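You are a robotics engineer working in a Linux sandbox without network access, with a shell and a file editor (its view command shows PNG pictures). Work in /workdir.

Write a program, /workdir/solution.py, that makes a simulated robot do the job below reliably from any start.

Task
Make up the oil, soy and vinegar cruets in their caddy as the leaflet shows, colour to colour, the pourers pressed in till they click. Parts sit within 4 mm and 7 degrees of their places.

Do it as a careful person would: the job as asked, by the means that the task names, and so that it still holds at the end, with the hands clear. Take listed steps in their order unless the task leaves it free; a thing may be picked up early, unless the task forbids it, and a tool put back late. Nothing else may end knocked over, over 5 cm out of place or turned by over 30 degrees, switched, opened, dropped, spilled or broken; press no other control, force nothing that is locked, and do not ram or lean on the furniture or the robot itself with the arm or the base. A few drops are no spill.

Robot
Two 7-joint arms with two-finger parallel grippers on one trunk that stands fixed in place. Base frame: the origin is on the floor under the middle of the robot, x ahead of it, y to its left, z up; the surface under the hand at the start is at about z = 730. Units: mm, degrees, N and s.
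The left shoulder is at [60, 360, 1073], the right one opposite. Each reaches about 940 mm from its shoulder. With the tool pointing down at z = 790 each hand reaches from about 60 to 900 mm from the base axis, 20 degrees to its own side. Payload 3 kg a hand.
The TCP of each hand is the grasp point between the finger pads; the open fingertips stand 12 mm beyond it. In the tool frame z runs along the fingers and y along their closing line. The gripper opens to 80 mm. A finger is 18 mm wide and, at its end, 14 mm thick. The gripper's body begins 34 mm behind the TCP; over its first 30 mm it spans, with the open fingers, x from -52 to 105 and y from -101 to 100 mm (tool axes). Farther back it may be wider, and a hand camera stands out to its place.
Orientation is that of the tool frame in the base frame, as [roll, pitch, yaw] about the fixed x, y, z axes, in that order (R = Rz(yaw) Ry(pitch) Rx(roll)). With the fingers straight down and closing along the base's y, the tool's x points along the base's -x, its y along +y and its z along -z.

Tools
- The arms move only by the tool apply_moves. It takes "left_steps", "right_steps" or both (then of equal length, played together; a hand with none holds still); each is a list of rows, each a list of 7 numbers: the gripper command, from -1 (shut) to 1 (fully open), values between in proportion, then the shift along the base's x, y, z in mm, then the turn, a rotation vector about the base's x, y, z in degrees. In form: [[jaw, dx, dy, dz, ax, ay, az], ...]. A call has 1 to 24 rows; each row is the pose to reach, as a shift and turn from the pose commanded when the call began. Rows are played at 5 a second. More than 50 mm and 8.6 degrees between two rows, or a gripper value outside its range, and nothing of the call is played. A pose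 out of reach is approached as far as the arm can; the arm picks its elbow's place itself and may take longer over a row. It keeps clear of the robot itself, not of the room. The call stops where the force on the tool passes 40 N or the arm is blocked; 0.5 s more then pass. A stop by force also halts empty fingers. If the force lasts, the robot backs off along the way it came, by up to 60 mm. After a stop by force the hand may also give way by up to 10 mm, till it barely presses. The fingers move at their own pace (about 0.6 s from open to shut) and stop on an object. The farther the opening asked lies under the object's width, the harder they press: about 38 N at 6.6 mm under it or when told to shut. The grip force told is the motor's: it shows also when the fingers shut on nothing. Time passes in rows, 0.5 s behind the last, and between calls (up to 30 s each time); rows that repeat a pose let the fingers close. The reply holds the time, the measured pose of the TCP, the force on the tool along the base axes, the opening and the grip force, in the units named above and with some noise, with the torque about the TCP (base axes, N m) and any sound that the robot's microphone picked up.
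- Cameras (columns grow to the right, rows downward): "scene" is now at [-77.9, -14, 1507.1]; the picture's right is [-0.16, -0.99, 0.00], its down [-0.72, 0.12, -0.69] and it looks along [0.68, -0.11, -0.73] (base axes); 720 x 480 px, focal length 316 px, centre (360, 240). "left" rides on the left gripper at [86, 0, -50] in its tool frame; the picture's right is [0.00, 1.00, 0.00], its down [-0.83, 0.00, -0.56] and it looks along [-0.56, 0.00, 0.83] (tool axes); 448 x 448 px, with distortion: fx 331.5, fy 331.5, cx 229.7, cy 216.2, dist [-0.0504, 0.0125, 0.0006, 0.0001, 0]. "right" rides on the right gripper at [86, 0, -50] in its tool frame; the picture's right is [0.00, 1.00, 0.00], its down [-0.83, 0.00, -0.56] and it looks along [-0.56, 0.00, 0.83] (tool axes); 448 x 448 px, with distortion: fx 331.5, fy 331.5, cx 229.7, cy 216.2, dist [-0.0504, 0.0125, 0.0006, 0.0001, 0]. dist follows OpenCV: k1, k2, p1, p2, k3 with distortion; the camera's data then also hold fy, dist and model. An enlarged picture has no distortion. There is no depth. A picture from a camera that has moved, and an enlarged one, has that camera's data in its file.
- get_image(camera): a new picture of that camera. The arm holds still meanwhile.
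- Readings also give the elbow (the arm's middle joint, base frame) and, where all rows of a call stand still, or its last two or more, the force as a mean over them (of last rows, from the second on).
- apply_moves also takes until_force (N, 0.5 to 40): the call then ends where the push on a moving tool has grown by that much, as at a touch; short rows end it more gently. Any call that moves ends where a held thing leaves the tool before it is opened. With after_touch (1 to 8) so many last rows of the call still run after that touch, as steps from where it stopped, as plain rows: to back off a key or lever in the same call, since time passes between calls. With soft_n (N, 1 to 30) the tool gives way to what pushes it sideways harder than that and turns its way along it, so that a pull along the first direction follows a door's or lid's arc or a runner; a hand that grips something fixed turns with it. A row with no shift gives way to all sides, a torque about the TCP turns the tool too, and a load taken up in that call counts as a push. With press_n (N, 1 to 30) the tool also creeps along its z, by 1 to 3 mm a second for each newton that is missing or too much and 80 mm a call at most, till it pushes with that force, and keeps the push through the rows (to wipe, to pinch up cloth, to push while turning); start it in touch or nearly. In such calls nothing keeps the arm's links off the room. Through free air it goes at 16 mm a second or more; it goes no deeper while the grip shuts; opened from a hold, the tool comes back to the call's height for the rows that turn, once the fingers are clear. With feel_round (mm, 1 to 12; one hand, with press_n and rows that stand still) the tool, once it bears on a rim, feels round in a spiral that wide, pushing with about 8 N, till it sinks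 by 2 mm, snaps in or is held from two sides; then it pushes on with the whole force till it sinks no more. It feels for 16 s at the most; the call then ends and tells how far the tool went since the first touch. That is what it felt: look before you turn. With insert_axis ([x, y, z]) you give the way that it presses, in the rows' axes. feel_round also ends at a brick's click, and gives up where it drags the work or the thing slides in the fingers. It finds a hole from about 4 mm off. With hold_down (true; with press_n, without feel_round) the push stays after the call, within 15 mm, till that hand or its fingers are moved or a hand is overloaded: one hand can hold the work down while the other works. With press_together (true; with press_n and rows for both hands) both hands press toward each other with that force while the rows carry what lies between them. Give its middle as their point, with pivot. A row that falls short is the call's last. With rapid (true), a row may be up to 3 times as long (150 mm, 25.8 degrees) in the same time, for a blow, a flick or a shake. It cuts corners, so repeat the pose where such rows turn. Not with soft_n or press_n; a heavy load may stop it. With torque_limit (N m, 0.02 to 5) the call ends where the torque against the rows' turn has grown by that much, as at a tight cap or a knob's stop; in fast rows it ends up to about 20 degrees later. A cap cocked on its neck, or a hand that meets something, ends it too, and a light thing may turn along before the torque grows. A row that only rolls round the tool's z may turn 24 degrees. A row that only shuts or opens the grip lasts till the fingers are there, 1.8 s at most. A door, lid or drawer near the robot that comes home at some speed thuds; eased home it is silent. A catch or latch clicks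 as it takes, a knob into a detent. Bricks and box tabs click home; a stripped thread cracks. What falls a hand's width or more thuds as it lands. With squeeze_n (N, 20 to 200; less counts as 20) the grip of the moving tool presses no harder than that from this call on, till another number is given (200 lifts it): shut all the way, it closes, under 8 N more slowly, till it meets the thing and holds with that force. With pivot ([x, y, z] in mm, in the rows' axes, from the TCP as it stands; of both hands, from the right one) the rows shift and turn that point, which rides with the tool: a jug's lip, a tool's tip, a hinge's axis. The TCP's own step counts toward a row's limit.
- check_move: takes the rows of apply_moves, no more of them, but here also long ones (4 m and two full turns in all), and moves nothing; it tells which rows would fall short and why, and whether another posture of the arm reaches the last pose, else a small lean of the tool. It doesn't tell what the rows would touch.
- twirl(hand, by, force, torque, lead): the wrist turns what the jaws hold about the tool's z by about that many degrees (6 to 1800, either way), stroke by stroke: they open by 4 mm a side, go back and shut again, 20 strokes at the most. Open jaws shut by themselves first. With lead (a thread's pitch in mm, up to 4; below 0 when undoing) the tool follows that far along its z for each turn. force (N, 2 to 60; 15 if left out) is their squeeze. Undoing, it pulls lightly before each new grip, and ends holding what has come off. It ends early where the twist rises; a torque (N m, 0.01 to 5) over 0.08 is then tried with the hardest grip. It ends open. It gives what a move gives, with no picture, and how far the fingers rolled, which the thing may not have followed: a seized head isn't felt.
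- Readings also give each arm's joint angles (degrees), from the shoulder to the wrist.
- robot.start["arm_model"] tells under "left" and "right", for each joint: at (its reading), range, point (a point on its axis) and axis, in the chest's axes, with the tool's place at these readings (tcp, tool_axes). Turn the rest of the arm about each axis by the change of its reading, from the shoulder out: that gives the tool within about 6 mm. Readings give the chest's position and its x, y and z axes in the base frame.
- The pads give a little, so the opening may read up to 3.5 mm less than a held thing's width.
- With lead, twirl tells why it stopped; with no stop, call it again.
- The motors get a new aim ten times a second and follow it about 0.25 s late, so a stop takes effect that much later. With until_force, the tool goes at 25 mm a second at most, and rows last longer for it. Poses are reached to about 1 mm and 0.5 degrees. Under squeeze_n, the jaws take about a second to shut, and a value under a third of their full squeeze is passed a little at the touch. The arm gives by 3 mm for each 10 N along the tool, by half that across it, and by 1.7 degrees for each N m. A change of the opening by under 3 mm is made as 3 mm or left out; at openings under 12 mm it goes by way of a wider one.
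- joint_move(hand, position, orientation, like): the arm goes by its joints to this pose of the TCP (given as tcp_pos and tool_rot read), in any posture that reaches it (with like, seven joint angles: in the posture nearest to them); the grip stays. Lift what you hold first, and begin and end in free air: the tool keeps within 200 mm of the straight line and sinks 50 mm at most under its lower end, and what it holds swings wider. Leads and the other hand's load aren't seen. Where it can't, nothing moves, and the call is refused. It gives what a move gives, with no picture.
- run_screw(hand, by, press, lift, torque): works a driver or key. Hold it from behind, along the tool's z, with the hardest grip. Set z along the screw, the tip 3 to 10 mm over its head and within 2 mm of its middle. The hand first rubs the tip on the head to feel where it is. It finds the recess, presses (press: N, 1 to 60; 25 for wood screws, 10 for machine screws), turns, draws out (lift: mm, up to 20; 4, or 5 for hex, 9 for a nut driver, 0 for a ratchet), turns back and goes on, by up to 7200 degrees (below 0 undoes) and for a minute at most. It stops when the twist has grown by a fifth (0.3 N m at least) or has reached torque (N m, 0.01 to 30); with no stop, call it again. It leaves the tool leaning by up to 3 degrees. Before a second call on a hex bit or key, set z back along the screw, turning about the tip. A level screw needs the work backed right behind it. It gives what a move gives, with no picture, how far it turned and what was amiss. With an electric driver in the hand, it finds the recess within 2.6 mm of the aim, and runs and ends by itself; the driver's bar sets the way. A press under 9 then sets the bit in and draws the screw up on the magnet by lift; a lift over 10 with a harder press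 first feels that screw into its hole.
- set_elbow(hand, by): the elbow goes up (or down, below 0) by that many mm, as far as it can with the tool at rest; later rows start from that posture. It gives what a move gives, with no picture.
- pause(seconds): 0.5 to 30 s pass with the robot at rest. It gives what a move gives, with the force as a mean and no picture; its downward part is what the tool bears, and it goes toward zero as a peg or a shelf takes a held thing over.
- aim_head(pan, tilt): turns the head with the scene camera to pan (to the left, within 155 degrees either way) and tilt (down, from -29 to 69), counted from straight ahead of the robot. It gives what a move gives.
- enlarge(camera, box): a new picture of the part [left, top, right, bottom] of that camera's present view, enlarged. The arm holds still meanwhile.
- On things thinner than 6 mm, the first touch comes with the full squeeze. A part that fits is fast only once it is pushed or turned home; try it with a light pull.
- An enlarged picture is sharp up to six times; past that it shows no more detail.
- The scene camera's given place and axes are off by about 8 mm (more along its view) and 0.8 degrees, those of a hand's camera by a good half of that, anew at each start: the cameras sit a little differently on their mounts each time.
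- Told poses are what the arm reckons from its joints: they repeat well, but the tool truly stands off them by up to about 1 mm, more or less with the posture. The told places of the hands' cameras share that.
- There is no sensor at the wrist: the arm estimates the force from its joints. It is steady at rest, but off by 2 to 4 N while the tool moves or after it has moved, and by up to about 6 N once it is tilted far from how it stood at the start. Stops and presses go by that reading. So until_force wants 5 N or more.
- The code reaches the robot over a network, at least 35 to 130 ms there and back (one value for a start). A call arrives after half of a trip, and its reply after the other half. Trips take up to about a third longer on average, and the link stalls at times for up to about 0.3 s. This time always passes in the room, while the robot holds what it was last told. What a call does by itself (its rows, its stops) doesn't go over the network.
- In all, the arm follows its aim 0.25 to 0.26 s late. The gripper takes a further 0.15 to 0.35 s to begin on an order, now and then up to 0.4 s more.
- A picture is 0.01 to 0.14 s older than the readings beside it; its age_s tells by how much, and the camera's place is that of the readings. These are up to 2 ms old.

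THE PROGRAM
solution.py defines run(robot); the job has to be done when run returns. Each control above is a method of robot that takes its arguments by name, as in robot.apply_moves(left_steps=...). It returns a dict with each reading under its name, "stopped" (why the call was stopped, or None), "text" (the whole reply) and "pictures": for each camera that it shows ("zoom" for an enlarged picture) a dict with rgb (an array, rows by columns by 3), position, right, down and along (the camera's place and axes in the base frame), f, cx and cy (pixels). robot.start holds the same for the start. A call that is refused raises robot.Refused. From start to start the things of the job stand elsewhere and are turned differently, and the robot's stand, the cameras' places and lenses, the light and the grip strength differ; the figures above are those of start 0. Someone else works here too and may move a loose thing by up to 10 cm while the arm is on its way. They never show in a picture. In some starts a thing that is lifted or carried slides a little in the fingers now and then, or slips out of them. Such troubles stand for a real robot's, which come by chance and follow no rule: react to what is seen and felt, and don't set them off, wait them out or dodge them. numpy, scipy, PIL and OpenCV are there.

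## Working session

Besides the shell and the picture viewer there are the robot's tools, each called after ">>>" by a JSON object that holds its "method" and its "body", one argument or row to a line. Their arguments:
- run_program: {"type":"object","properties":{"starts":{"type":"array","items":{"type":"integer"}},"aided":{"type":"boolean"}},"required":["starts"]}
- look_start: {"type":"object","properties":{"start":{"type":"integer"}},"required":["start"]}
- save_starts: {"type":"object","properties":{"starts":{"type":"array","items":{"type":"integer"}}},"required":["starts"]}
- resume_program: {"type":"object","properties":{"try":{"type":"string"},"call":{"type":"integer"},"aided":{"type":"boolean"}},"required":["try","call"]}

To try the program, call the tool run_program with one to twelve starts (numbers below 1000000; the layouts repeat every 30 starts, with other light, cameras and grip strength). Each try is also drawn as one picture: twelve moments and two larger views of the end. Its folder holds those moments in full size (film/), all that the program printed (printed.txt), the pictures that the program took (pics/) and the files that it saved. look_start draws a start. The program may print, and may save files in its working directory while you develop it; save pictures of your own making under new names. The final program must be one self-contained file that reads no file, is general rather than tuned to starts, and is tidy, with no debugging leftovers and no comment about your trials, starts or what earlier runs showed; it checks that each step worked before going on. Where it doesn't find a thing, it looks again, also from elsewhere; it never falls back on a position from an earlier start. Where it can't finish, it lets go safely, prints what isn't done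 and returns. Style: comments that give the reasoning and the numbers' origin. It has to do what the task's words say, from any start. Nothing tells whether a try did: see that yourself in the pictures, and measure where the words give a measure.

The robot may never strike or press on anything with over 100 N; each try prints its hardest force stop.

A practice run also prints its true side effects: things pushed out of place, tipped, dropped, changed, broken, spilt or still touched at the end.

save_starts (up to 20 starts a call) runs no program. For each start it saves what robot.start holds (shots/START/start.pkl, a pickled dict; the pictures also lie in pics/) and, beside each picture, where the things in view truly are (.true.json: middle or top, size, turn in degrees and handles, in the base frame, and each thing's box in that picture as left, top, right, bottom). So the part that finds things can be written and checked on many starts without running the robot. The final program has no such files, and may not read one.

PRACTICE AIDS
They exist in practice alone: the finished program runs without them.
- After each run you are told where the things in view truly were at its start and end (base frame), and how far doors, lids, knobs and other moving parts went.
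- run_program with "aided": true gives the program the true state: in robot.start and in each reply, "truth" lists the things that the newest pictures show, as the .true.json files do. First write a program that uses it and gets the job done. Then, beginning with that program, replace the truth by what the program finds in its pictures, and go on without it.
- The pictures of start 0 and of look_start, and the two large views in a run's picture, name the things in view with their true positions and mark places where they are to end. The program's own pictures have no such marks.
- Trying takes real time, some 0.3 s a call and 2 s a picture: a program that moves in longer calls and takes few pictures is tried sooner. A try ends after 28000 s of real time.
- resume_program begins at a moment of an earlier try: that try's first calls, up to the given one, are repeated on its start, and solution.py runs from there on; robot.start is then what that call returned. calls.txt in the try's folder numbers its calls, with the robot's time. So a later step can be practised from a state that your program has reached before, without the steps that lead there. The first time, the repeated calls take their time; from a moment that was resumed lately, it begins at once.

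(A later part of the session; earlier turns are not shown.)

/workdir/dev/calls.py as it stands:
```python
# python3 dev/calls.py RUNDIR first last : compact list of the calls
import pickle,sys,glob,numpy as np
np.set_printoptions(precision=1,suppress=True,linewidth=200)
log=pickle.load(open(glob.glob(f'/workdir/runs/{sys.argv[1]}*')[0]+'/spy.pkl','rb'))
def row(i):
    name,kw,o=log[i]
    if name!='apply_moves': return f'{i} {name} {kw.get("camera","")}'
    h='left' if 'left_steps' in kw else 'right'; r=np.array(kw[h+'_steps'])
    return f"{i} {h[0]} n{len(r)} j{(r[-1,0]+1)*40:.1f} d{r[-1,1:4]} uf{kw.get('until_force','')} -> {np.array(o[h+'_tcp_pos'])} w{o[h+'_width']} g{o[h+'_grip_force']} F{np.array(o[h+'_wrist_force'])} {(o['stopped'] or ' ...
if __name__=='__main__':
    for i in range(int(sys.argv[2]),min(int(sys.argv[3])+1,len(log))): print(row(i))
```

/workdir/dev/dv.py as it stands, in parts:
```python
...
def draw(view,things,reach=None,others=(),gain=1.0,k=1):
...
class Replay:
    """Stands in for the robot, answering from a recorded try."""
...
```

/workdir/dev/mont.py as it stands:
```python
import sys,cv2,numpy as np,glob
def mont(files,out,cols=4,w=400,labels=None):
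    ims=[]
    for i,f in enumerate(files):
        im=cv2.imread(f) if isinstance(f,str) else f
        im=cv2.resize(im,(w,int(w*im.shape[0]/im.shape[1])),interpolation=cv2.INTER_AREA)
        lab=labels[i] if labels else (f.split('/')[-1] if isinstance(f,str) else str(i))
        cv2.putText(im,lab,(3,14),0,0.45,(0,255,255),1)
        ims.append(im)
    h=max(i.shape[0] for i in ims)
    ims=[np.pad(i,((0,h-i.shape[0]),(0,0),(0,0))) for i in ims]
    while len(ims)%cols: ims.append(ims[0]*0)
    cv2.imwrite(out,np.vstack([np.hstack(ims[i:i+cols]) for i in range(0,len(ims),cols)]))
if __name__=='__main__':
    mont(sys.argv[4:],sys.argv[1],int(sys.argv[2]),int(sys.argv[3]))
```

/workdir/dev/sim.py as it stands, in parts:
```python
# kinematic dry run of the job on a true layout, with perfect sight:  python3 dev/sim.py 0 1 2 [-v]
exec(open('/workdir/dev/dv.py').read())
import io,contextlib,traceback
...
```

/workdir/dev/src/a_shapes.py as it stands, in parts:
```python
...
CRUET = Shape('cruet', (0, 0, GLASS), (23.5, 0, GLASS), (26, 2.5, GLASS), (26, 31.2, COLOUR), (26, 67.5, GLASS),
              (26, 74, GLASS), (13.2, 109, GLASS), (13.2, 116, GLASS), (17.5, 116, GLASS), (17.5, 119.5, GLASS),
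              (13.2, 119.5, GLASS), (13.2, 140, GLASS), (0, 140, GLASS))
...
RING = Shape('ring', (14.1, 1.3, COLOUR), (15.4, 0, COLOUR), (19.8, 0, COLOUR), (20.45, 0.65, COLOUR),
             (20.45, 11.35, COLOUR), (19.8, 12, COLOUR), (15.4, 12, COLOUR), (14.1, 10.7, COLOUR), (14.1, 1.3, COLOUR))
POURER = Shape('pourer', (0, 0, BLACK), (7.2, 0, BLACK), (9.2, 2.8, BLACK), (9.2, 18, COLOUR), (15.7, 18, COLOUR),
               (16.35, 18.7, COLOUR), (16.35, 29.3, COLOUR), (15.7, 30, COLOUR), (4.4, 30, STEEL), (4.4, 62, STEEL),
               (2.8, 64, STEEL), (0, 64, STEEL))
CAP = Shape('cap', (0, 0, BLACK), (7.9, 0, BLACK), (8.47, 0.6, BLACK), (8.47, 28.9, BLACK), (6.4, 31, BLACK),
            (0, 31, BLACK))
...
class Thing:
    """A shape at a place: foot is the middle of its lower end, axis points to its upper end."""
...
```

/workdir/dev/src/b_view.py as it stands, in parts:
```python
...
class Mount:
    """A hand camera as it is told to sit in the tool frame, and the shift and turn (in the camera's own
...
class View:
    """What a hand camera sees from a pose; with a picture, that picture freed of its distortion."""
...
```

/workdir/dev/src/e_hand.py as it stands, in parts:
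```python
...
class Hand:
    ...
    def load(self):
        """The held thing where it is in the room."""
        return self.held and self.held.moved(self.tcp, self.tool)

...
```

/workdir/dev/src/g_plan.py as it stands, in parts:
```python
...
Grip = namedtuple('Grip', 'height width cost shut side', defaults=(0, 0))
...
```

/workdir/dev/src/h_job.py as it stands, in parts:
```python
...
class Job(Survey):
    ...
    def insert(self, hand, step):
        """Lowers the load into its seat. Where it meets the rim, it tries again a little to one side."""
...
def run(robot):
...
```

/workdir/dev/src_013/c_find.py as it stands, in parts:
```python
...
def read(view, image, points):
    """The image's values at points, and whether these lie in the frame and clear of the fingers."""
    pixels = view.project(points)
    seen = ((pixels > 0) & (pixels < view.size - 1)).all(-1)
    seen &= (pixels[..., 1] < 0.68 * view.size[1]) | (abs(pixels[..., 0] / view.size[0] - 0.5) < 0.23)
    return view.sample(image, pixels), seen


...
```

View /tmp/m.png

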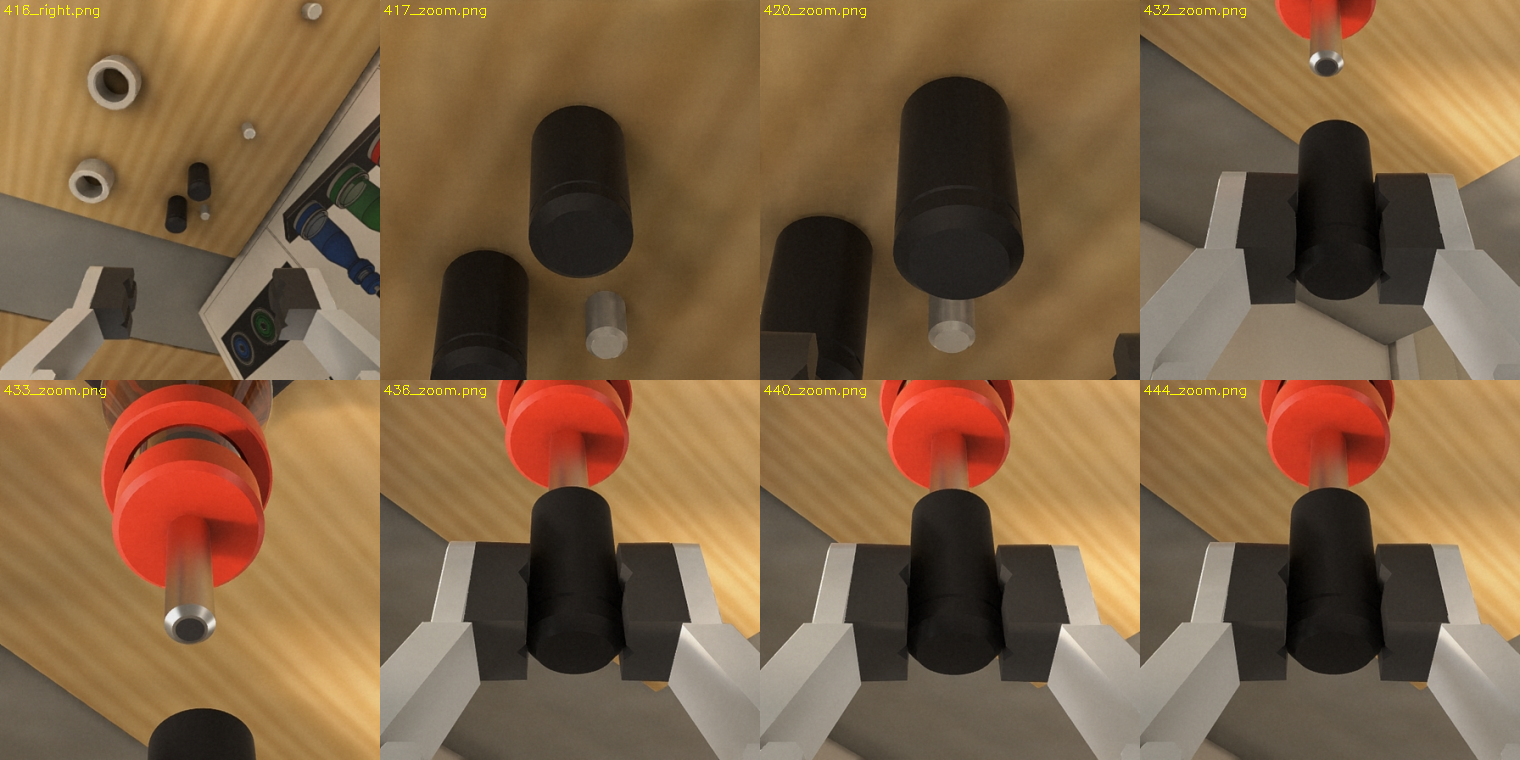

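```bash
cd /workdir; python3 dev/calls.py 022_start12 372 421 | cut -c1-175; cat dev/dv.py
```

```text
372 get_image right
373 enlarge right
374 r n16 j48.7 d[19.4 33.2 -0. ] uf -> [ 756.6 -257.9  881.8] w48.7 g0.1 F[ 0.3 -1.5  1.4]  
375 get_image right
376 enlarge right
377 r n6 j33.0 d[ 12.  -28.4 -80.7] uf -> [ 768.7 -286.   801.5] w32.8 g0.1 F[ 0.2  0.5 -0.6]  
378 enlarge right
379 r n2 j33.0 d[ 0.3  0.4 -8.2] uf -> [ 768.5 -286.   792.8] w32.8 g0.0 F[ 0.7 -1.6  0.9]  
380 r n7 j33.0 d[  0.1   0.1 -27. ] uf7 -> [ 769.7 -285.4  766.1] w32.8 g0.0 F[ 0.1 -0.1  0.5]  
381 r n2 j14.4 d[0. 0. 0.] uf -> [ 769.7 -285.5  766.1] w11.9 g26.5 F[ 0.  -0.3  0.2] stopped in row 2 (right hand): 
382 r n2 j21.8 d[0. 0. 0.] uf -> [ 769.7 -285.5  766.1] w21.8 g0.0 F[ 0.  -0.3  0.3]  
383 r n2 j14.8 d[0. 0. 0.] uf -> [ 769.7 -285.5  766.1] w15.7 g2.7 F[-0.1 -0.2  0.2]  
384 r n2 j21.4 d[0. 0. 0.] uf -> [ 769.7 -285.5  766.1] w21.8 g0.1 F[-0.1 -0.3  0.3]  
385 r n2 j14.4 d[0. 0. 0.] uf -> [ 769.7 -285.6  766.1] w15.1 g4.9 F[ 0.  -0.2  0.3]  
386 r n4 j14.4 d[ 0.  -0.1 25. ] uf -> [ 769.2 -285.7  791.6] w15.1 g4.6 F[ 0.2 -1.6 -1. ]  
387 r n2 j14.4 d[-0.4 -0.1 36.8] uf -> [ 769.2 -285.6  828.4] w15.1 g4.7 F[-0.2 -0.4  0.5]  
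388 r n24 j14.4 d[-314.5  225.6  157.8] uf -> [454.4 -60.1 985.4] w15.1 g4.0 F[ 0.9 -2.2  0.9]  
389 r n10 j14.4 d[198.1 179.7   9.4] uf -> [652.8 119.4 995.4] w15.1 g5.4 F[ 0.1 -0.9 -1. ]  
390 enlarge right
391 enlarge right
392 r n3 j14.4 d[  2.1   0.5 -23.6] uf -> [654.7 119.3 971.7] w15.1 g4.6 F[ 0.7 -0.6  0.1]  
393 r n8 j14.4 d[  0.1   0.2 -10.5] uf7 -> [655.3 120.1 964.1] w16.2 g7.2 F[ 0.2 -1.4  5.7]  
394 enlarge right
395 r n4 j14.4 d[ 0.   0.  10.5] uf -> [655.1 120.  970.8] w16.2 g7.8 F[ 0.5 -1.  -2.8]  
396 r n2 j14.4 d[-0.8 -0.8  0.1] uf -> [654.7 118.9 971.5] w16.2 g7.4 F[ 0.7 -1.  -2.3]  
397 r n8 j14.4 d[ -0.2   0.1 -10.5] uf7 -> [654.6 119.2 964.3] w16.2 g7.3 F[-0.5 -1.5  3.9]  
398 enlarge right
399 r n4 j14.4 d[ 0.   0.  10.5] uf -> [654.6 119.1 971.5] w16.2 g7.7 F[-1.3 -0.7 -2.7]  
400 r n2 j14.4 d[1.6 1.5 0.1] uf -> [655.8 120.8 971.7] w16.2 g7.9 F[-0.4 -0.5 -2.9]  
401 r n8 j14.4 d[  0.   -0.  -10.5] uf7 -> [656.2 120.7 964.5] w16.2 g7.3 F[-0.1 -0.6  2.3]  
402 enlarge right
403 r n4 j14.4 d[ 0.   0.  10.5] uf -> [656.  120.8 971.5] w16.2 g8.2 F[-0.1 -1.2 -4. ]  
404 r n2 j14.4 d[-1.4 -0.1 -0.2] uf -> [654.8 121.  972.1] w16.2 g7.4 F[ 1.4 -1.8 -0.2]  
405 r n8 j14.4 d[ -0.1  -0.1 -10.7] uf7 -> [654.6 120.8 964.2] w16.2 g7.8 F[-1.  -1.2  3.9]  
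406 enlarge right
407 r n4 j14.4 d[ 0.   0.  10.5] uf -> [653.8 120.7 971.1] w16.2 g7.8 F[-0.3 -1.2 -2.7]  
408 r n2 j14.4 d[ 1.3 -1.3 -0.2] uf -> [655.2 119.1 970.8] w16.2 g7.9 F[ 0.4 -1.  -2.3]  
409 r n7 j14.4 d[  0.1   0.1 -10.4] uf7 -> [655.7 119.9 964.1] w16.2 g7.8 F[-0.2 -1.2  0.4] stopped in row 7 (right hand): 
410 enlarge right
411 r n3 j14.4 d[-0.1 -0.5  7. ] uf -> [655.7 118.8 970.9] w16.2 g7.7 F[-0.7 -1.6 -2.3]  
412 r n2 j14.4 d[-2.  -0.6  0.1] uf -> [653.1 118.5 971.4] w16.2 g7.3 F[ 0.6 -1.2 -1.8]  
413 r n8 j14.4 d[  0.1   0.  -10.6] uf7 -> [653.9 118.6 964.3] w16.2 g7.6 F[0.4 1.  1. ] stopped in row 8 (right hand): 
414 enlarge right
415 r n3 j14.4 d[-0.3  0.   6.9] uf -> [652.9 118.4 971. ] w16.2 g7.9 F[ 0.6 -1.4 -2.5]  
416 r n2 j14.4 d[3.2 2.9 0.1] uf -> [656.5 121.3 970.7] w16.2 g7.5 F[ 0.1 -0.3 -2.6]  
417 r n7 j14.4 d[  0.    0.1 -10.3] uf7 -> [656.6 121.5 964.5] w16.2 g8.0 F[-0.5 -1.2  1.6] stopped in row 7 (right hand): 
418 enlarge right
419 r n3 j14.4 d[-0.   0.   6.8] uf -> [657.1 121.6 971.6] w16.2 g7.9 F[-0.9 -1.6 -2.3]  
420 r n6 j14.4 d[ 0.4  0.1 45.2] uf -> [ 655.3  119.9 1007. ] w16.2 g7.7 F[ 1.8 -0.4 -2.7]  
# dev helpers: load sources and logged pictures
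import glob,pickle,json,sys,os,time
for _f in sorted(glob.glob('/workdir/dev/src/*.py')): exec(compile(open(_f).read(),_f,'exec'))
np.set_printoptions(precision=2,suppress=True,linewidth=160)
def load_log(d,mounts=None):
    log=pickle.load(open(d+'/log.pkl','rb'))
    files=sorted(f for f in glob.glob(d+'/pics/*.png') if not os.path.basename(f).startswith('000'))
    mounts=mounts or {'left':Mount(),'right':Mount()}
    out=[]
    for e,f in zip(log,files):
        h=e['cam']; p=dict(e['pic'],rgb=cv2.imread(f)[:,:,::-1]); o=e['o']
        v=View(p,mounts[h],np.array(o[h+'_tcp_pos']),Rotation.from_euler('xyz',o[h+'_tool_rot'],degrees=True).as_matrix(),o[h+'_width'])
        v.tag=e['tag']; v.hand=h; v.file=f; v.o=o; out.append(v)
    return out,mounts
def draw(view,things,reach=None,others=(),gain=1.0,k=1):
    im=cv2.resize((255*np.clip(view.rgb[:,:,::-1]/255.,0,1)**(1/gain)).astype(np.uint8),None,fx=k,fy=k,interpolation=cv2.INTER_CUBIC)
    for t in things:
        if reach:
            P,N,off,w,paint=find_edges(view,t,max(reach,1.5*view.scale(t.middle)),others)
            for q,ww in zip(view.project(P+off[:,None]*N),w):
                if ww>0.3: cv2.circle(im,tuple(((q+.5)*k*4-2).astype(int)),5,(255,0,255),-1,shift=2)
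        else: P=t.outline(view.eye,max(1,1.5*view.scale(t.middle)))[0]
        for q in view.project(P): cv2.circle(im,tuple(((q+.5)*k*4-2).astype(int)),3,(255,255,0),-1,shift=2)
    return im
sys.path.insert(0,'/workdir/dev')
from mont import mont
def truth(s):
    th={}
    for c in ['scene','left','right']:
        for t in json.load(open(f'/workdir/shots/{s%30}/pics/000_{c}.true.json'))['things']: th[(t['name'],tuple(t['centre']))]=t
    return list(th.values())
class Diverged(BaseException): pass
class Replay:
    """Stands in for the robot, answering from a recorded try."""
    class Refused(Exception): pass
    def __init__(s,d):
        s.d=d; s.log=pickle.load(open(d+'/spy.pkl','rb')); s.i=1
        s.files=sorted((f for f in glob.glob(d+'/pics/*.png') if not os.path.basename(f).startswith('000')),key=lambda f:int(os.path.basename(f).split('_')[0])); s.k=0
        s.start=s.log[0][2]
        for c,p in s.start['pictures'].items(): p['rgb']=cv2.imread(f'{d}/pics/000_{c}.png')[:,:,::-1]
    def __getattr__(s,name):
        def call(**kw):
            if s.i>=len(s.log) or s.log[s.i][0]!=name: raise Diverged(f'call {s.i}: {name}')
            o=s.log[s.i][2]; s.i+=1
            for c,p in o['pictures'].items(): p['rgb']=cv2.imread(s.files[s.k])[:,:,::-1]; s.k+=1
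            return o
        return call
def all_views(d):
    """Every picture of a recorded try as a View (tag = call number), with fresh mounts."""
    r=Replay(d); hands={s:Hand(r,s) for s in ('left','right')}; out=[]
    for i,(name,kw,_) in enumerate(r.log[1:],1):
        o=getattr(r,name)()
        if 'left_tcp_pos' in o:
            for h in hands.values(): h.note(o)
        for c,p in o['pictures'].items():
            v=hands[kw['camera']].view(p); v.tag=i; v.hand=kw['camera']; v.zoom=c=='zoom'; out.append(v)
    return out,{s:h.mount for s,h in hands.items()}
def calibrated(d,s):
    """Sweep views of a recorded try with mounts calibrated; wells."""
    if os.path.exists(d+'/spy.pkl'): V,M=all_views(d); S=V[:12]; C=[v for v in V[12:26] if v.zoom]
    else:
        log=pickle.load(open(d+'/log.pkl','rb')); files=sorted(f for f in glob.glob(d+'/pics/*.png') if not os.path.basename(f).startswith('000')); M={}; S=[]
        for e,f in zip(log,files):
            h=e['cam']; p=dict(e['pic'],rgb=cv2.imread(f)[:,:,::-1]); o=e['o']; tcp=np.array(o[h+'_tcp_pos']); R=Rotation.from_euler('xyz',o[h+'_tool_rot'],degrees=True).as_matrix()
            M.setdefault(h,Mount(p,tcp,R)); S.append(View(M[h],tcp,R,80,None,p)); S[-1].hand=h
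        C=S
    cy={0:-120,1:-70,2:-120,3:-120,4:80,5:30,6:-70,7:-120,8:30,9:-220,10:-70,11:-120,12:30,26:80,28:-220}[s%30]; cx=703 if s%30 in(4,6,8,26) else 653
    W=[Thing(WELL,c,[cx,cy+d_,742]) for c,d_ in zip(COLOURS,(88,0,-88))]
    for h in M:
        balance(M[h],S)
        for r in ((12,8,4),(2,1)):
            fit(W,[v for v in C if v.hand==h],r,priors=[[(e,l,t@e,.2) for e in np.eye(3) for l,t in((0,w0),(100,w0+100*UP))] for w0 in [np.array([cx,cy+d_,742.]) for d_ in(88,0,-88)]],mount=M[h])
    return S,W
```

```bash
cd /workdir; python3 - <<'E'
import pickle,glob,sys,numpy as np
np.set_printoptions(precision=1,suppress=True,linewidth=200)
for r in ['021_start0','022_start7','022_start10','022_start11','022_start12']:
    log=pickle.load(open(f'runs/{r}/spy.pkl','rb'))
    print(r)
    prev=None;n=0
    for i,(name,kw,o) in enumerate(log):
        if name!='apply_moves': continue
        h='left' if 'left_steps' in kw else 'right'; rr=np.array(kw[h+'_steps']); j=(rr[-1,0]+1)*40
        if 12<j<16.4 and kw.get('until_force') and o[h+'_tcp_pos'][2]>930:
            n+=1
            if n<5: print(' ',i,f"j{j:.1f} d{rr[-1,3]:.1f} z{prev[h+'_tcp_pos'][2]}->{o[h+'_tcp_pos'][2]} w{prev[h+'_width']}->{o[h+'_width']} g{prev[h+'_grip_force']}->{o[h+'_grip_force']} F{prev[h+'_wrist_force'][2]}->{o[h+'_wrist_force'][2]}",(o['stopped'] or '')[:40],o.get('heard'), np.array(o[h+'_tool_rot']))
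        if o['stopped'] and 'until_force' not in kw: print('   STOP',i,o['stopped'][:230])
        prev=o
E
```

```text
021_start0
  407 j15.5 d-9.9 z970.2->962.0 w16.0->16.5 g2.7->4.7 F-1.6->2.9  None [-179.9   -0.8  150. ]
  450 j15.5 d-10.3 z971.8->963.3 w16.0->16.5 g1.5->4.2 F-0.5->3.9  None [-179.7   -1.5 -165. ]
  502 j15.5 d-10.4 z971.4->963.3 w16.0->16.5 g2.1->3.9 F-1.3->2.4  None [-179.7   -0.4 -165.2]
022_start7
  455 j14.4 d-10.6 z972.9->963.2 w15.2->16.3 g4.5->7.2 F-0.3->2.3  None [179.5  -8.7 149.9]
  484 j14.4 d-10.5 z970.9->962.2 w15.6->16.3 g3.9->7.7 F2.1->5.6  None [ 179.7   -1.1 -165.2]
  512 j14.4 d-10.6 z972.0->963.0 w15.6->16.3 g5.3->8.6 F0.7->5.3  None [ 179.6   -0.3 -164.8]
022_start10
  404 j14.4 d-10.5 z970.5->961.6 w15.4->16.5 g4.2->12.2 F0.3->6.5  None [ 179.6   -3.8 -150.2]
  432 j14.4 d-10.4 z970.5->962.6 w15.1->16.2 g4.0->8.7 F-0.2->5.1  None [-180.    -2.8 -149.7]
  461 j14.4 d-10.4 z976.9->968.6 w15.1->15.1 g4.2->4.5 F1.5->5.5  None [ 179.4  -20.9 -165.1]
022_start11
  539 j14.4 d-10.6 z971.2->962.6 w15.7->16.7 g5.0->13.5 F-1.0->4.1  None [-179.6   -4.2 -150.1]
   STOP 564 stopped in row 1 (left hand): the force on the tool passed its limit at 40 N (the readings are from after the stop); the commanded pose is now the measured one
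  571 j14.4 d-10.5 z972.2->964.5 w15.4->16.5 g5.9->10.8 F-0.1->2.3 stopped in row 8 (left hand): the force  None [-178.9   -6.9  134.8]
  575 j14.4 d-10.5 z969.9->962.9 w16.7->16.7 g13.8->13.1 F-1.6->5.2  None [-178.8    0.4  134.8]
  579 j14.4 d-10.4 z969.6->963.0 w16.7->16.7 g13.6->13.3 F-1.4->2.8 stopped in row 7 (left hand): the force  None [-178.6    1.   134.8]
   STOP 599 stopped in row 13 (left hand): the force on the tool passed its limit at 111 N (the readings are from after the stop); the commanded pose is now the measured one
   STOP 601 stopped in row 4 (left hand): the force on the tool passed its limit at 88 N (the readings are from after the stop); the commanded pose is now the measured one
   STOP 603 stopped in row 4 (left hand): the force on the tool passed its limit at 94 N (the readings are from after the stop); the commanded pose is now the measured one
022_start12
   STOP 74 stopped in row 5 (left hand): the held thing left the tool; the commanded pose is now the measured one
   STOP 381 stopped in row 2 (right hand): the held thing left the tool; the commanded pose is now the measured one
  393 j14.4 d-10.5 z971.7->964.1 w15.1->16.2 g4.6->7.2 F0.1->5.7  None [-180.    -7.8 -134.7]
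  397 j14.4 d-10.5 z971.5->964.3 w16.2->16.2 g7.4->7.3 F-2.3->3.9  None [-179.3   -7.2 -134.8]
  401 j14.4 d-10.5 z971.7->964.5 w16.2->16.2 g7.9->7.3 F-2.9->2.3  None [-179.    -7.5 -134.9]
  405 j14.4 d-10.7 z972.1->964.2 w16.2->16.2 g7.4->7.8 F-0.2->3.9  None [-179.3   -7.2 -134.9]
```

```bash
cd /workdir; for r in 022_start7 022_start10 022_start11; do echo == $r; awk '/DBG inspect black cap/{f=1} f' runs/$r/printed.txt | cut -c1-130 | head -42; done
```

```text
== 022_start7
  DBG inspect black cap 0.89 [ 724.97 -201.18  757.5 ] [0. 0. 1.] moved [-0.28  0.39  0.  ]
DBG black cap: move right cost 3.0 (22, 17, 0, 14.4, 0) 33.0 lean 30 [ 725.84 -201.68  765.73   15.     25.98  -30.  ]
  DBG hover 0.85 [0.01 0.01 0.01]
  DBG width 15.2 4.5 17
  DBG gauge 0.83 score 0.00 exp 0.00 [ 0.87 -0.36  1.11] 0.3
  DBG put [ 438.48 -160.    730.  ] [0. 0. 1.] [ 439.47 -159.42  753.79  -15.16   26.     30.25] False [ 0.23  0.02 -0.39]
  DBG inspect black cap 0.96 [ 437.55 -161.94  745.51] [-0.  0.  1.] moved [-0.93 -1.94  0.01]
DBG black cap: seat left cost 0.8 (22, 17, 0, 14.4, 0) 33.0 lean 0 [ 437.55 -161.94  754.01   -0.     -0.    -60.  ]
  DBG hover 0.98 [ 0.45  0.83 -0.09]
  DBG width 15.2 3.7 17
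  DBG gauge 0.91 score 0.99 exp 0.34 [-0.6  -0.25  1.62] 9.1
  DBG aim 0.61 [-0.04  0.41  0.04]
  DBG gauge 0.94 score 0.96 exp 0.31 [-0.14 -0.27 -1.13] 1.5
  DBG in (0, 0) False height 59.6 off [  8.57   0.03 -59.03]
  DBG press 14 0.6 None
  DBG after 0.77 [-0.03 -0.58  0.62] tilt 1.0
  DBG inspect black cap 0.91 [ 755.68 -394.88  757.5 ] [0. 0. 1.] moved [-0.6   0.78 -0.  ]
DBG black cap: seat right cost 0.2 (22, 17, 0, 14.4, 0) 33.0 lean 0 [ 755.68 -394.88  766.     -0.      0.     -0.  ]
  DBG hover 0.98 [-0.54  0.03 -0.01]
  DBG width 15.6 4.2 17
  DBG gauge 0.73 score 0.83 exp 0.39 [-0.17 -0.37  0.29] 1.4
  DBG aim 0.63 [-0.68 -0.29  0.03]
  DBG gauge 0.78 score 0.82 exp 0.42 [ 0.12 -0.32  0.  ] 0.9
  DBG in (0, 0) False height 59.2 off [  0.8   -0.14 -59.2 ]
  DBG press 14 0.1 None
  DBG after 0.69 [ 0.27 -0.29  0.85] tilt 0.8
  DBG inspect black cap 0.88 [ 822.56 -390.14  757.5 ] [0. 0. 1.] moved [-0.67  0.54 -0.  ]
DBG black cap: seat right cost 0.1 (22, 17, 0, 14.4, 0) 33.0 lean 0 [ 822.56 -390.14  766.     -0.      0.     -0.  ]
  DBG hover 0.89 [-0.28  0.17 -0.02]
  DBG width 15.6 5.5 17
  DBG gauge 0.56 score 0.71 exp 0.44 [-0.01 -0.34  0.26] 0.7
  DBG aim 0.59 [-0.37 -0.1   0.04]
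  DBG gauge 0.69 score 0.71 exp 0.43 [-0.13 -0.18 -0.28] 0.8
  DBG in (0, 0) False height 59.5 off [ -0.6   -0.11 -59.54]
  DBG press 14 16.7 None
  DBG press 22 0.0 None
  DBG after 0.76 [0.3  0.14 0.97] tilt 1.2
cpu 155 s
== 022_start10
  DBG inspect black cap 0.96 [ 796.97 -197.54  757.51] [0. 0. 1.] moved [-1.26  0.82 -0.  ]
DBG black cap: seat right cost 0.3 (22, 17, 0, 14.4, 0) 33.0 lean 0 [ 796.97 -197.54  766.01   -0.      0.     15.  ]
  DBG hover 0.97 [-0.13 -0.16  0.1 ]
  DBG width 15.4 5.0 17
  DBG gauge 0.88 score 1.00 exp 0.42 [ 0.94 -0.29 -0.16] 4.0
  DBG aim 0.63 [-0.85 -0.06  0.03]
  DBG gauge 0.99 score 1.00 exp 0.41 [-0.04  0.06 -0.3 ] 1.5
  DBG in (0, 0) False height 59.4 off [  3.82   0.68 -59.3 ]
  DBG press 14 0.4 None
  DBG after 0.99 [ 0.41 -0.13  0.8 ] tilt 0.5
  DBG inspect black cap 0.96 [ 740.79 -331.64  757.51] [0. 0. 1.] moved [-1.04  0.29 -0.  ]
DBG black cap: seat right cost 0.2 (22, 17, 0, 14.4, 0) 33.0 lean 0 [ 740.79 -331.64  766.01   -0.      0.     -0.  ]
  DBG hover 0.99 [-0.26  0.21  0.09]
  DBG width 15.1 4.8 17
  DBG gauge 0.84 score 1.00 exp 0.41 [ 0.74 -0.26 -0.23] 3.0
  DBG aim 0.67 [-0.57  0.15  0.03]
  DBG gauge 0.99 score 1.00 exp 0.43 [-0.22 -0.51 -0.15] 1.2
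  DBG in (0, 0) False height 59.8 off [  2.65  -0.53 -59.77]
  DBG press 14 19.8 None
  DBG press 22 0.7 None
  DBG after 0.88 [0.34 0.13 1.06] tilt 1.1
  DBG inspect black cap 0.96 [ 747.17 -385.53  757.51] [0. 0. 1.] moved [-0.75  0.83 -0.  ]
DBG black cap: seat right cost 0.1 (22, 17, 0, 14.4, 0) 33.0 lean 0 [ 747.17 -385.53  766.01   -0.      0.     -0.  ]
  DBG hover 0.98 [-0.55 -0.09  0.09]
  DBG width 15.1 4.1 17
  DBG gauge 0.77 score 0.94 exp 0.36 [-2.7  -0.2   5.98] 20.9
  DBG aim 0.56 [ 0.34 -0.47  0.03]
  DBG gauge 0.67 score 0.68 exp 0.36 [-0.35  0.03 -0.75] 1.1
  DBG in (0, 0) False height 60.1 off [ 20.76   0.51 -56.4 ]
  DBG press 14 -4.4 None
  DBG after 0.00 [ 0.   -0.    0.17] tilt 0.0
  DBG verify black cap [0.08 0.08 0.07 0.02 0.03 0.05] [-6.23  1.46 -2.06] tilt 10.3
  DBG found black cap 0.56 [ 693. -338.  754.] tilt 0
Setback: the black cap does not sit in its place
  DBG inspect black cap 0.26 [ 692.85 -340.4   746.99] [ 0.23 -0.17  0.96] moved [ 1.   -0.6  -2.45]
  DBG found black cap 0.57 [ 684. -197.  746.] tilt 90
  DBG flip [(0.65, np.float64(0.454), array([ 0.95, -0.05,  0.31])), (0.71, np.float64(0.467), array([-0.97, -0.22,  0.12]))]
  DBG flip [(0.17, np.float64(0.091), array([-0.97, -0.25,  0.05])), (0.16, np.float64(0.072), array([ 0.91,  0.31, -0.27]))]
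  DBG inspect black cap 0.17 [ 682.01 -201.71  749.89] [-0.97 -0.25  0.05] moved [ 0.18 -1.31 -0.46]
  DBG found black cap 0.57 [ 692. -341.  758.] tilt 0
  DBG inspect black cap 0.17 [ 695.45 -337.72  770.59] [0.17 0.33 0.93] moved [ 5.38  4.32 -6.8 ]
  DBG found black cap 0.56 [ 694. -340.  750.] tilt 0
== 022_start11
  DBG inspect black cap 0.95 [ 732.67 -221.77  757.5 ] [-0.  0.  1.] moved [-0.64  0.1  -0.01]
DBG black cap: move right cost 2.4 (22, 17, 0, 14.4, 0) 33.0 lean 20 [ 733.15 -222.25  765.88   14.14   14.14  -45.  ]
  DBG hover 0.99 [-0.14  0.24  0.03]
  DBG width 15.4 5.6 17
  DBG gauge 0.63 score 0.00 exp 0.00 [-0.13  0.21 -0.79] 1.7
  DBG put [ 439.17 -240.    730.  ] [0. 0. 1.] [ 439.94 -239.79  753.87   -5.14   19.33   14.9 ] False [ 0.76 -0.21 -0.07]
  DBG inspect black cap 0.97 [ 650.33 -327.66  757.5 ] [ 0. -0.  1.] moved [-0.75  0.17 -0.  ]
DBG black cap: seat right cost 0.3 (22, 17, 0, 14.4, 0) 33.0 lean 0 [ 650.33 -327.66  766.      0.      0.     30.  ]
  DBG hover 0.97 [-0.19 -0.27  0.02]
  DBG width 15.7 5.3 17
  DBG gauge 0.84 score 0.99 exp 0.42 [ 0.31  0.42 -0.42] 4.4
  DBG aim 0.64 [-0.84 -1.11  0.02]
  DBG gauge 0.96 score 0.97 exp 0.44 [ 0.26  0.29 -0.14] 1.0
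  DBG in (0, 0) False height 59.8 off [  3.78  -0.09 -59.66]
  DBG press 14 17.5 None
  DBG press 22 0.3 None
  DBG after 0.85 [-0.09  0.66  0.67] tilt 0.8
  DBG inspect black cap 0.98 [ 440.46 -238.67  745.5 ] [ 0. -0.  1.] moved [1.29 1.33 0.  ]
DBG black cap: seat left cost 0.7 (22, 17, 0, 14.4, 0) 33.0 lean 0 [ 440.46 -238.67  754.      0.      0.    -60.  ]
  DBG hover 0.98 [-0.06  0.65 -0.02]
  DBG width 15.4 5.6 17
  DBG gauge 0.44 score 0.66 exp 0.35 [-0.17  0.36  0.73] 7.4
  DBG aim 0.60 [-0.72 -0.28  0.04]
  DBG gauge 0.64 score 0.64 exp 0.37 [ 0.07  0.24 -2.16] 7.8
  DBG in (0, 0) True height 62.7 off [  9.66  -1.06 -61.97]
  DBG gauge 0.66 score 0.62 exp 0.38 [ 0.32  0.06 -0.06] 0.3
  DBG in (1, 0) False height 61.0 off [  0.23  -0.57 -60.96]
  DBG gauge 0.63 score 0.64 exp 0.40 [ 0.36 -0.01 -0.06] 0.2
  DBG in (-1, 0) True height 61.1 off [ -2.47  -1.   -61.06]
  DBG gauge 0.64 score 0.63 exp 0.39 [ 0.09 -0.08 -0.09] 0.9
  DBG in (0, 0.9) False height 60.7 off [ -0.62  -0.71 -60.7 ]
  DBG gauge 0.69 score 0.67 exp 0.38 [ 0.19  0.   -0.12] 0.6
  DBG in (0, -0.9) False height 61.0 off [ -0.28  -2.27 -60.99]
  DBG gauge 0.70 score 0.66 exp 0.40 [ 0.07  0.02 -0.31] 0.5
  DBG in (2, 0) False height 61.3 off [  1.96  -1.4  -61.22]
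  DBG gauge 0.69 score 0.66 exp 0.40 [ 0.33 -0.06  0.05] 0.3
  DBG in (-2, 0) True height 61.4 off [ -1.02  -1.63 -61.42]
Setback: the black cap does not go in
Setback: the left hand did not get where it was sent (stopped in row 13 (left hand): the force on the tool passed its limit at 111
Setback: the left hand did not get where it was sent (stopped in row 4 (left hand): the force on the tool passed its limit at 88 N
Setback: the left hand did not get where it was sent (stopped in row 4 (left hand): the force on the tool passed its limit at 94 N
Not done: the cap of the green set is not in its place.
```

```bash
cd /workdir; python3 dev/calls.py 022_start10 446 470 | cut -c1-150; python3 dev/calls.py 022_start11 558 572 | cut -c1-150; python3 dev/calls.py 022_start12 70 78 | cut -c1-150; sed -i 's/for h in hands.values(): h.note(o)/for h in hands.values(): h.note(o,h.pose[5])/' dev/dv.py
cat > dev/pic.py <<'E'
# python3 dev/pic.py RUN cols w call call ... : the pictures of these calls (spy numbering)
import glob,cv2,sys,os,pickle
sys.path.insert(0,'/workdir/dev')
from mont import mont
d=glob.glob(f'/workdir/runs/{sys.argv[1]}*')[0]
log=pickle.load(open(d+'/spy.pkl','rb'))
files=sorted((f for f in glob.glob(d+'/pics/*.png') if not os.path.basename(f).startswith('000')),key=lambda f:int(os.path.basename(f).split('_')[0]))
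idx=[i for i,(n,k,o) in enumerate(log) if i and o['pictures'] for _ in o['pictures']]
m=dict(zip(idx,files))
mont([m[int(a)] for a in sys.argv[4:]],'/tmp/m.png',int(sys.argv[2]),int(sys.argv[3]))
E
```

```text
446 r n16 j0.0 d[26.5 30.   0.3] uf -> [ 741.2 -354.2  880.9] w0.0 g25.5 F[2.  0.2 0. ]  
447 get_image right
448 enlarge right
449 r n16 j33.0 d[  5.7 -31.3 -53.4] uf -> [ 747.4 -385.3  827.8] w33.0 g0.0 F[ 0.  -1.7  1.3]  
450 r n2 j33.0 d[ -0.1  -0.1 -26.9] uf -> [ 747.  -385.7  800.7] w33.0 g0.1 F[0.1 0.2 0. ]  
451 enlarge right
452 r n2 j33.0 d[-0.5 -0.  -7.8] uf -> [ 746.8 -385.6  793.4] w33.0 g0.1 F[ 0.2 -0.8  2.1]  
453 r n7 j33.0 d[ -0.1  -0.  -27.1] uf7 -> [ 746.8 -385.9  766.2] w33.0 g0.1 F[0.3 0.9 1.3]  
454 r n2 j14.4 d[0. 0. 0.] uf -> [ 746.3 -385.6  766.1] w15.1 g4.1 F[0.6 0.7 0.3]  
455 r n4 j14.4 d[-0.2  0.  25. ] uf -> [ 746.  -385.8  791. ] w15.1 g4.4 F[ 0.9  0.2 -1. ]  
456 r n2 j14.4 d[-0.2 -0.1 36.9] uf -> [ 746.1 -385.6  828.6] w15.1 g4.3 F[0.6 0.9 1. ]  
457 r n19 j14.4 d[-93.  227.3 166.8] uf -> [ 653.1 -158.6  994.2] w15.1 g4.8 F[ 0.1 -0.4  1.2]  
458 enlarge right
459 enlarge right
460 r n5 j14.4 d[  2.9   0.3 -17.7] uf -> [ 655.2 -158.4  976.9] w15.1 g4.2 F[-0.5  0.   1.5]  
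461 r n7 j14.4 d[  0.2   0.1 -10.4] uf7 -> [ 656.4 -158.2  968.6] w15.1 g4.5 F[2.9 0.1 5.5]  
462 enlarge right
463 r n2 j33.0 d[0. 0. 0.] uf -> [ 656.3 -157.9  966.5] w33.3 g0.0 F[2.8 1.4 2.2]  thud
464 r n5 j33.0 d[ 0.3  0.2 38.5] uf -> [ 656.2 -158.1 1005.1] w33.3 g0.2 F[2.1 1.2 1.3]  
465 r n2 j0.0 d[0. 0. 0.] uf -> [ 656.3 -158.1 1005. ] w0.0 g28.1 F[2.1 1.1 1.2]  
466 r n7 j0.0 d[ -1.3  -0.6 -16. ] uf -> [ 654.9 -158.5  989.3] w0.0 g28.0 F[2.8 1.1 2. ]  
467 r n24 j0.0 d[  0.    0.  -23.6] uf14 -> [ 655.1 -158.3  965.6] w0.0 g27.9 F[0.8 1.8 2.5]  
468 r n24 j0.0 d[  0.    0.  -23.6] uf14 -> [ 655.4 -158.5  955.6] w0.0 g27.8 F[ 0.7 -0.9  2.7] stopped in row 20 (right hand) 
469 r n4 j0.0 d[ 0.  0. 30.] uf -> [ 655.  -158.4  985.3] w0.0 g27.6 F[-0.2  0.1  1.4]  
470 enlarge right
558 l n24 j33.0 d[ -59.4 -798.7 -276.2] uf -> [ 440.2 -239.   793.5] w32.9 g0.0 F[-0.1  0.5  0.7]  
559 l n1 j33.0 d[0.1 0.1 0.1] uf -> [ 440.3 -238.7  793.6] w32.9 g0.1 F[-0.6  0.7  0.8]  
560 l n2 j33.0 d[ 0.   0.  -4.9] uf -> [ 440.6 -238.9  789.1] w32.9 g0.1 F[0.5 0.9 1.4]  
561 enlarge left
562 l n2 j33.0 d[-0.1  0.7 -8. ] uf -> [ 440.  -237.6  781.1] w32.9 g0.1 F[0.4 1.  1.3]  
563 l n7 j33.0 d[  0.1  -0.1 -27. ] uf7 -> [ 440.4 -238.4  754.6] w32.9 g0.0 F[-0.4  0.9  0.4]  
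564 l n2 j14.4 d[0. 0. 0.] uf -> [ 440.4 -238.1  754.4] w15.4 g5.6 F[-0.1  1.5  0.4] stopped in row 1 (left hand):  
565 l n4 j14.4 d[ 0.  0. 25.] uf -> [ 440.5 -237.1  779.4] w15.4 g6.3 F[ 1.6  1.8 -0.9]  
566 l n2 j14.4 d[ 0.1  0.7 14.6] uf -> [ 440.5 -237.3  793.7] w15.4 g5.7 F[1.1 1.2 1.1]  
567 l n23 j14.4 d[212.6 119.5 201.5] uf -> [ 653.1 -118.1  995.8] w15.4 g6.1 F[-0.6  2.2 -0.4]  
568 enlarge left
569 enlarge left
570 l n3 j14.4 d[ -0.1  -1.1 -23.4] uf -> [ 653.  -118.7  972.2] w15.4 g5.9 F[-0.3  0.6 -0.1]  
571 l n8 j14.4 d[ -0.   -0.  -10.5] uf7 -> [ 652.6 -118.8  964.5] w16.5 g10.8 F[-0.1  0.   2.3] stopped in row 8 (left hand):  
572 enlarge left
70 l n2 j0.0 d[0. 0. 0.] uf -> [786.   95.5 763.8] w8.1 g26.9 F[0.5 1.9 0. ]  
71 l n4 j0.0 d[ 0.2  0.  25.3] uf -> [785.7  95.6 789. ] w8.1 g27.1 F[ 0.8  1.5 -0.2]  
72 l n3 j0.0 d[-0.2  0.1 73.1] uf -> [785.9  95.8 862.6] w8.1 g27.5 F[0.1 2.6 1.3]  
73 l n24 j0.0 d[-335.1   52.4   -0.2] uf -> [450.8 148.  861.6] w8.1 g26.8 F[2.4 4.  2.1]  
74 l n6 j0.0 d[-58.3   9.2   0.1] uf -> [392.1 157.7 862.2] w0.0 g20.9 F[1.6 1.9 0.7] stopped in row 5 (left hand):  thud
75 l n6 j0.0 d[ 0.  0. 45.] uf -> [392.1 157.4 906.8] w0.0 g21.0 F[2.8 1.3 1.1]  
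76 l n23 j0.0 d[217.2 199.5  10.1] uf -> [609.5 357.5 917. ] w0.0 g21.5 F[-0.6 -0.8  0.2]  
77 get_image left
78 enlarge left
```

```bash
cd /workdir; python3 - <<'E'
import pickle
log=pickle.load(open('runs/022_start11/spy.pkl','rb'))
print(log[564][2]['text'][:900])
log=pickle.load(open('runs/022_start12/spy.pkl','rb'))
print(log[381][2]['text'][:500])
E
python3 dev/pic.py 022_start10 4 380 458 459 462 470; cp /tmp/m.png /tmp/m1.png;  python3 dev/pic.py 022_start11 4 380 561 568 569 572; python3 -c "
import cv2,numpy as np
cv2.imwrite('/tmp/m.png',np.vstack([cv2.imread('/tmp/m1.png'),cv2.imread('/tmp/m.png')]))"
```

```text
t: 1055.8
left_tcp_pos: [440.4, -238.1, 754.4]
left_tool_rot: [179.7, 0.2, 119.9]
left_wrist_force: [-0.1, 1.5, 0.4]
left_mean force: [-0.14, 1.2, 1.67]
left_wrist_torque: [-0.25, -0.07, 0.13]
left_width: 15.4
left_grip_force: 5.6
left_joint angles: [40.6, 56.5, 20.9, 83.8, -25.6, 44.3, 11.2]
left_elbow: [273.0, 138.9, 1183.0]
right_tcp_pos: [499.3, -560.5, 1069.8]
right_tool_rot: [179.9, 0.0, 179.9]
right_wrist_force: [-0.9, 2.0, -1.3]
right_mean force: [-0.66, 2.48, -0.62]
right_wrist_torque: [-0.3, 0.17, -0.01]
right_width: 0.0
right_grip_force: 32.3
right_joint angles: [2.5, -12.1, -25.9, 131.0, -5.9, 60.1, -19.8]
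right_elbow: [68.0, -395.9, 1398.0]
left joints allow a turn about the tool's z of: [230.0, -140.0]
chest position: [0.2, -0.1, 1073.2]
chest axes: [[1.0, 0.0, 0.0], [0.0, 1.0, 0.0], [0.0, 0.0, 1.0]]
head pan, tilt: [-9.9, 48.4]
stops so far: 1, the hardest at 40 N
stopped 
t: 702.5
left_tcp_pos: [499.7, 560.4, 1070.4]
left_tool_rot: [179.9, -0.2, 180.0]
left_wrist_force: [-1.9, 2.2, 1.0]
left_mean force: [-1.87, 2.09, 1.04]
left_wrist_torque: [-0.18, -0.11, -0.05]
left_width: 25.2
left_grip_force: 0.0
left_joint angles: [-16.0, -10.9, -8.1, 130.9, -2.0, 60.1, -22.9]
left_elbow: [77.2, 377.0, 1398.9]
right_tcp_pos: [769.7, -285.5, 766.1]
right_tool_rot: [-179.9, 0.0, 119.9]
right_wrist_force: [0.0, -0.3, 0.2]
right_mean force: [-0.02, -0.25, 0.28]
right_wrist_torqu
```

View /tmp/m.png

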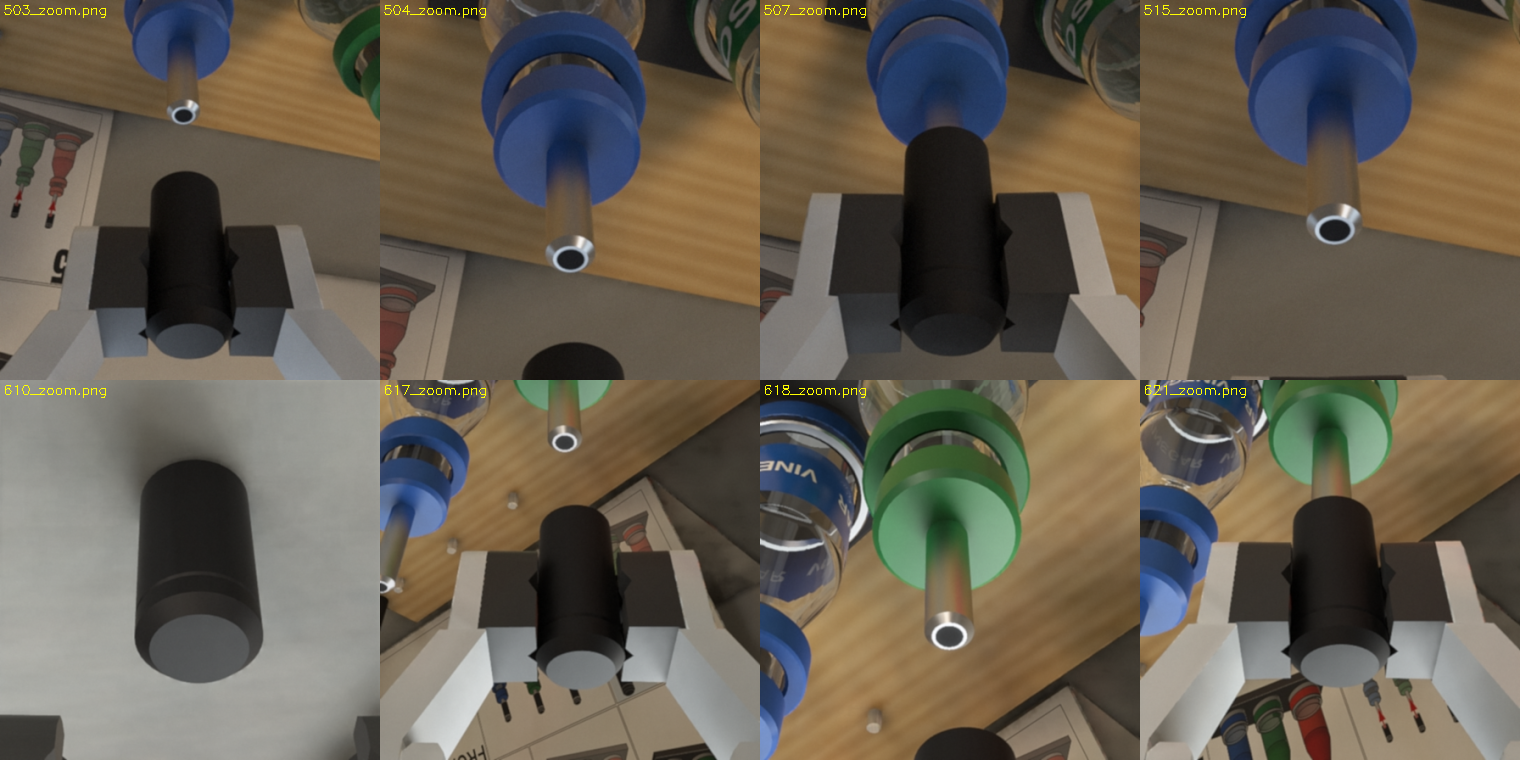

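```bash
cd /workdir; cp -r dev/src dev/src_022; cat > dev/dumpg.py <<'E'
# replays a run with the sources of that time and dumps every gauge
import sys
exec(open('/workdir/dev/dv.py').read().replace('dev/src/','dev/src_022/'))
import io,contextlib,copy
d=glob.glob(f'/workdir/runs/{sys.argv[1]}*')[0]
r=Replay(d); out=[]
og=Job.gauge; oz=Hand.zoom
def zoom(self,*a):
    self.lastview=oz(self,*a); return self.lastview
Hand.zoom=zoom
def gauge(self,hand):
    b=hand.load; og(self,hand); v=hand.lastview; a=hand.load
    out.append(dict(call=r.i-1,shape=b.shape.name,colour=b.colour,before=(b.foot,b.axis),after=(a.foot,a.axis),grip=tuple(hand.grasp.grip),
       view={k:x for k,x in v.__dict__.items() if k not in('mount','held')},mount=copy.deepcopy(hand.mount.__dict__)))
Job.gauge=gauge
try:
    with contextlib.redirect_stdout(io.StringIO()): run(r)
except Diverged as e: print('diverged',e)
pickle.dump(out,open(f'/tmp/g_{sys.argv[1]}.pkl','wb')); print(len(out))
E
export OMP_NUM_THREADS=1 OPENBLAS_NUM_THREADS=1
(python3 dev/dumpg.py 022_start12; python3 dev/dumpg.py 022_start7 ; python3 dev/dumpg.py 021_start0) & (python3 dev/dumpg.py 022_start10; python3 dev/dumpg.py 022_start11); wait
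```

```text
21
20
21
28
diverged call 67: apply_moves
0
```

```bash
cd /workdir; cat > dev/gl.py <<'E'
exec(open('/workdir/dev/dv.py').read())
SH={s.name:s for s in (CRUET,RING,POURER,CAP)}
def gauges(runs=('022_start7','022_start10','022_start11','022_start12'),shape=None):
    out=[]
    for r in runs:
        for g in pickle.load(open(f'/tmp/g_{r}.pkl','rb')):
            if shape and g['shape']!=shape: continue
            m=Mount.__new__(Mount); m.__dict__=g['mount']; v=View.__new__(View); v.__dict__=dict(g['view'],mount=m,held=[])
            v.run=r; v.call=g['call']; v.before=Thing(SH[g['shape']],g['colour'],*g['before']); v.after=Thing(SH[g['shape']],g['colour'],*g['after']); v.grip=Grip(*g['grip'])
            out.append(v)
    return out
def loc(v,t): return (t.foot-v.tcp)@v.tool, t.axis@v.tool
E
cat > /tmp/t1.py <<'E'
exec(open('/workdir/dev/gl.py').read())
G=gauges(shape='cap'); ims=[]
for v in G:
    if np.linalg.norm(loc(v,v.before)[1][0])<1e-3:
        print(v.run,v.call,*loc(v,v.after),v.width)
        ims.append(draw(v,[v.after],1.5,gain=2.0,k=2)[150:800,230:690])
print(len(ims),ims[0].shape)
while len(ims)%4: ims.append(ims[0]*0)
cv2.imwrite('/tmp/m.png',np.vstack([np.hstack(ims[i:i+4]) for i in range(0,len(ims),4)])[:1300])
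E
python3 /tmp/t1.py
```

```text
022_start7 481 [-0.58 -0.47 23.99] [ 0.02  0.01 -1.  ] 15.6
022_start10 401 [-0.17 -0.41 23.5 ] [ 0.07  0.01 -1.  ] 15.4
022_start11 536 [-0.88  0.5  23.91] [ 0.08 -0.01 -1.  ] 15.7
022_start12 390 [-1.25  0.37 24.67] [ 0.14 -0.   -0.99] 15.1
4 (650, 460, 3)
```

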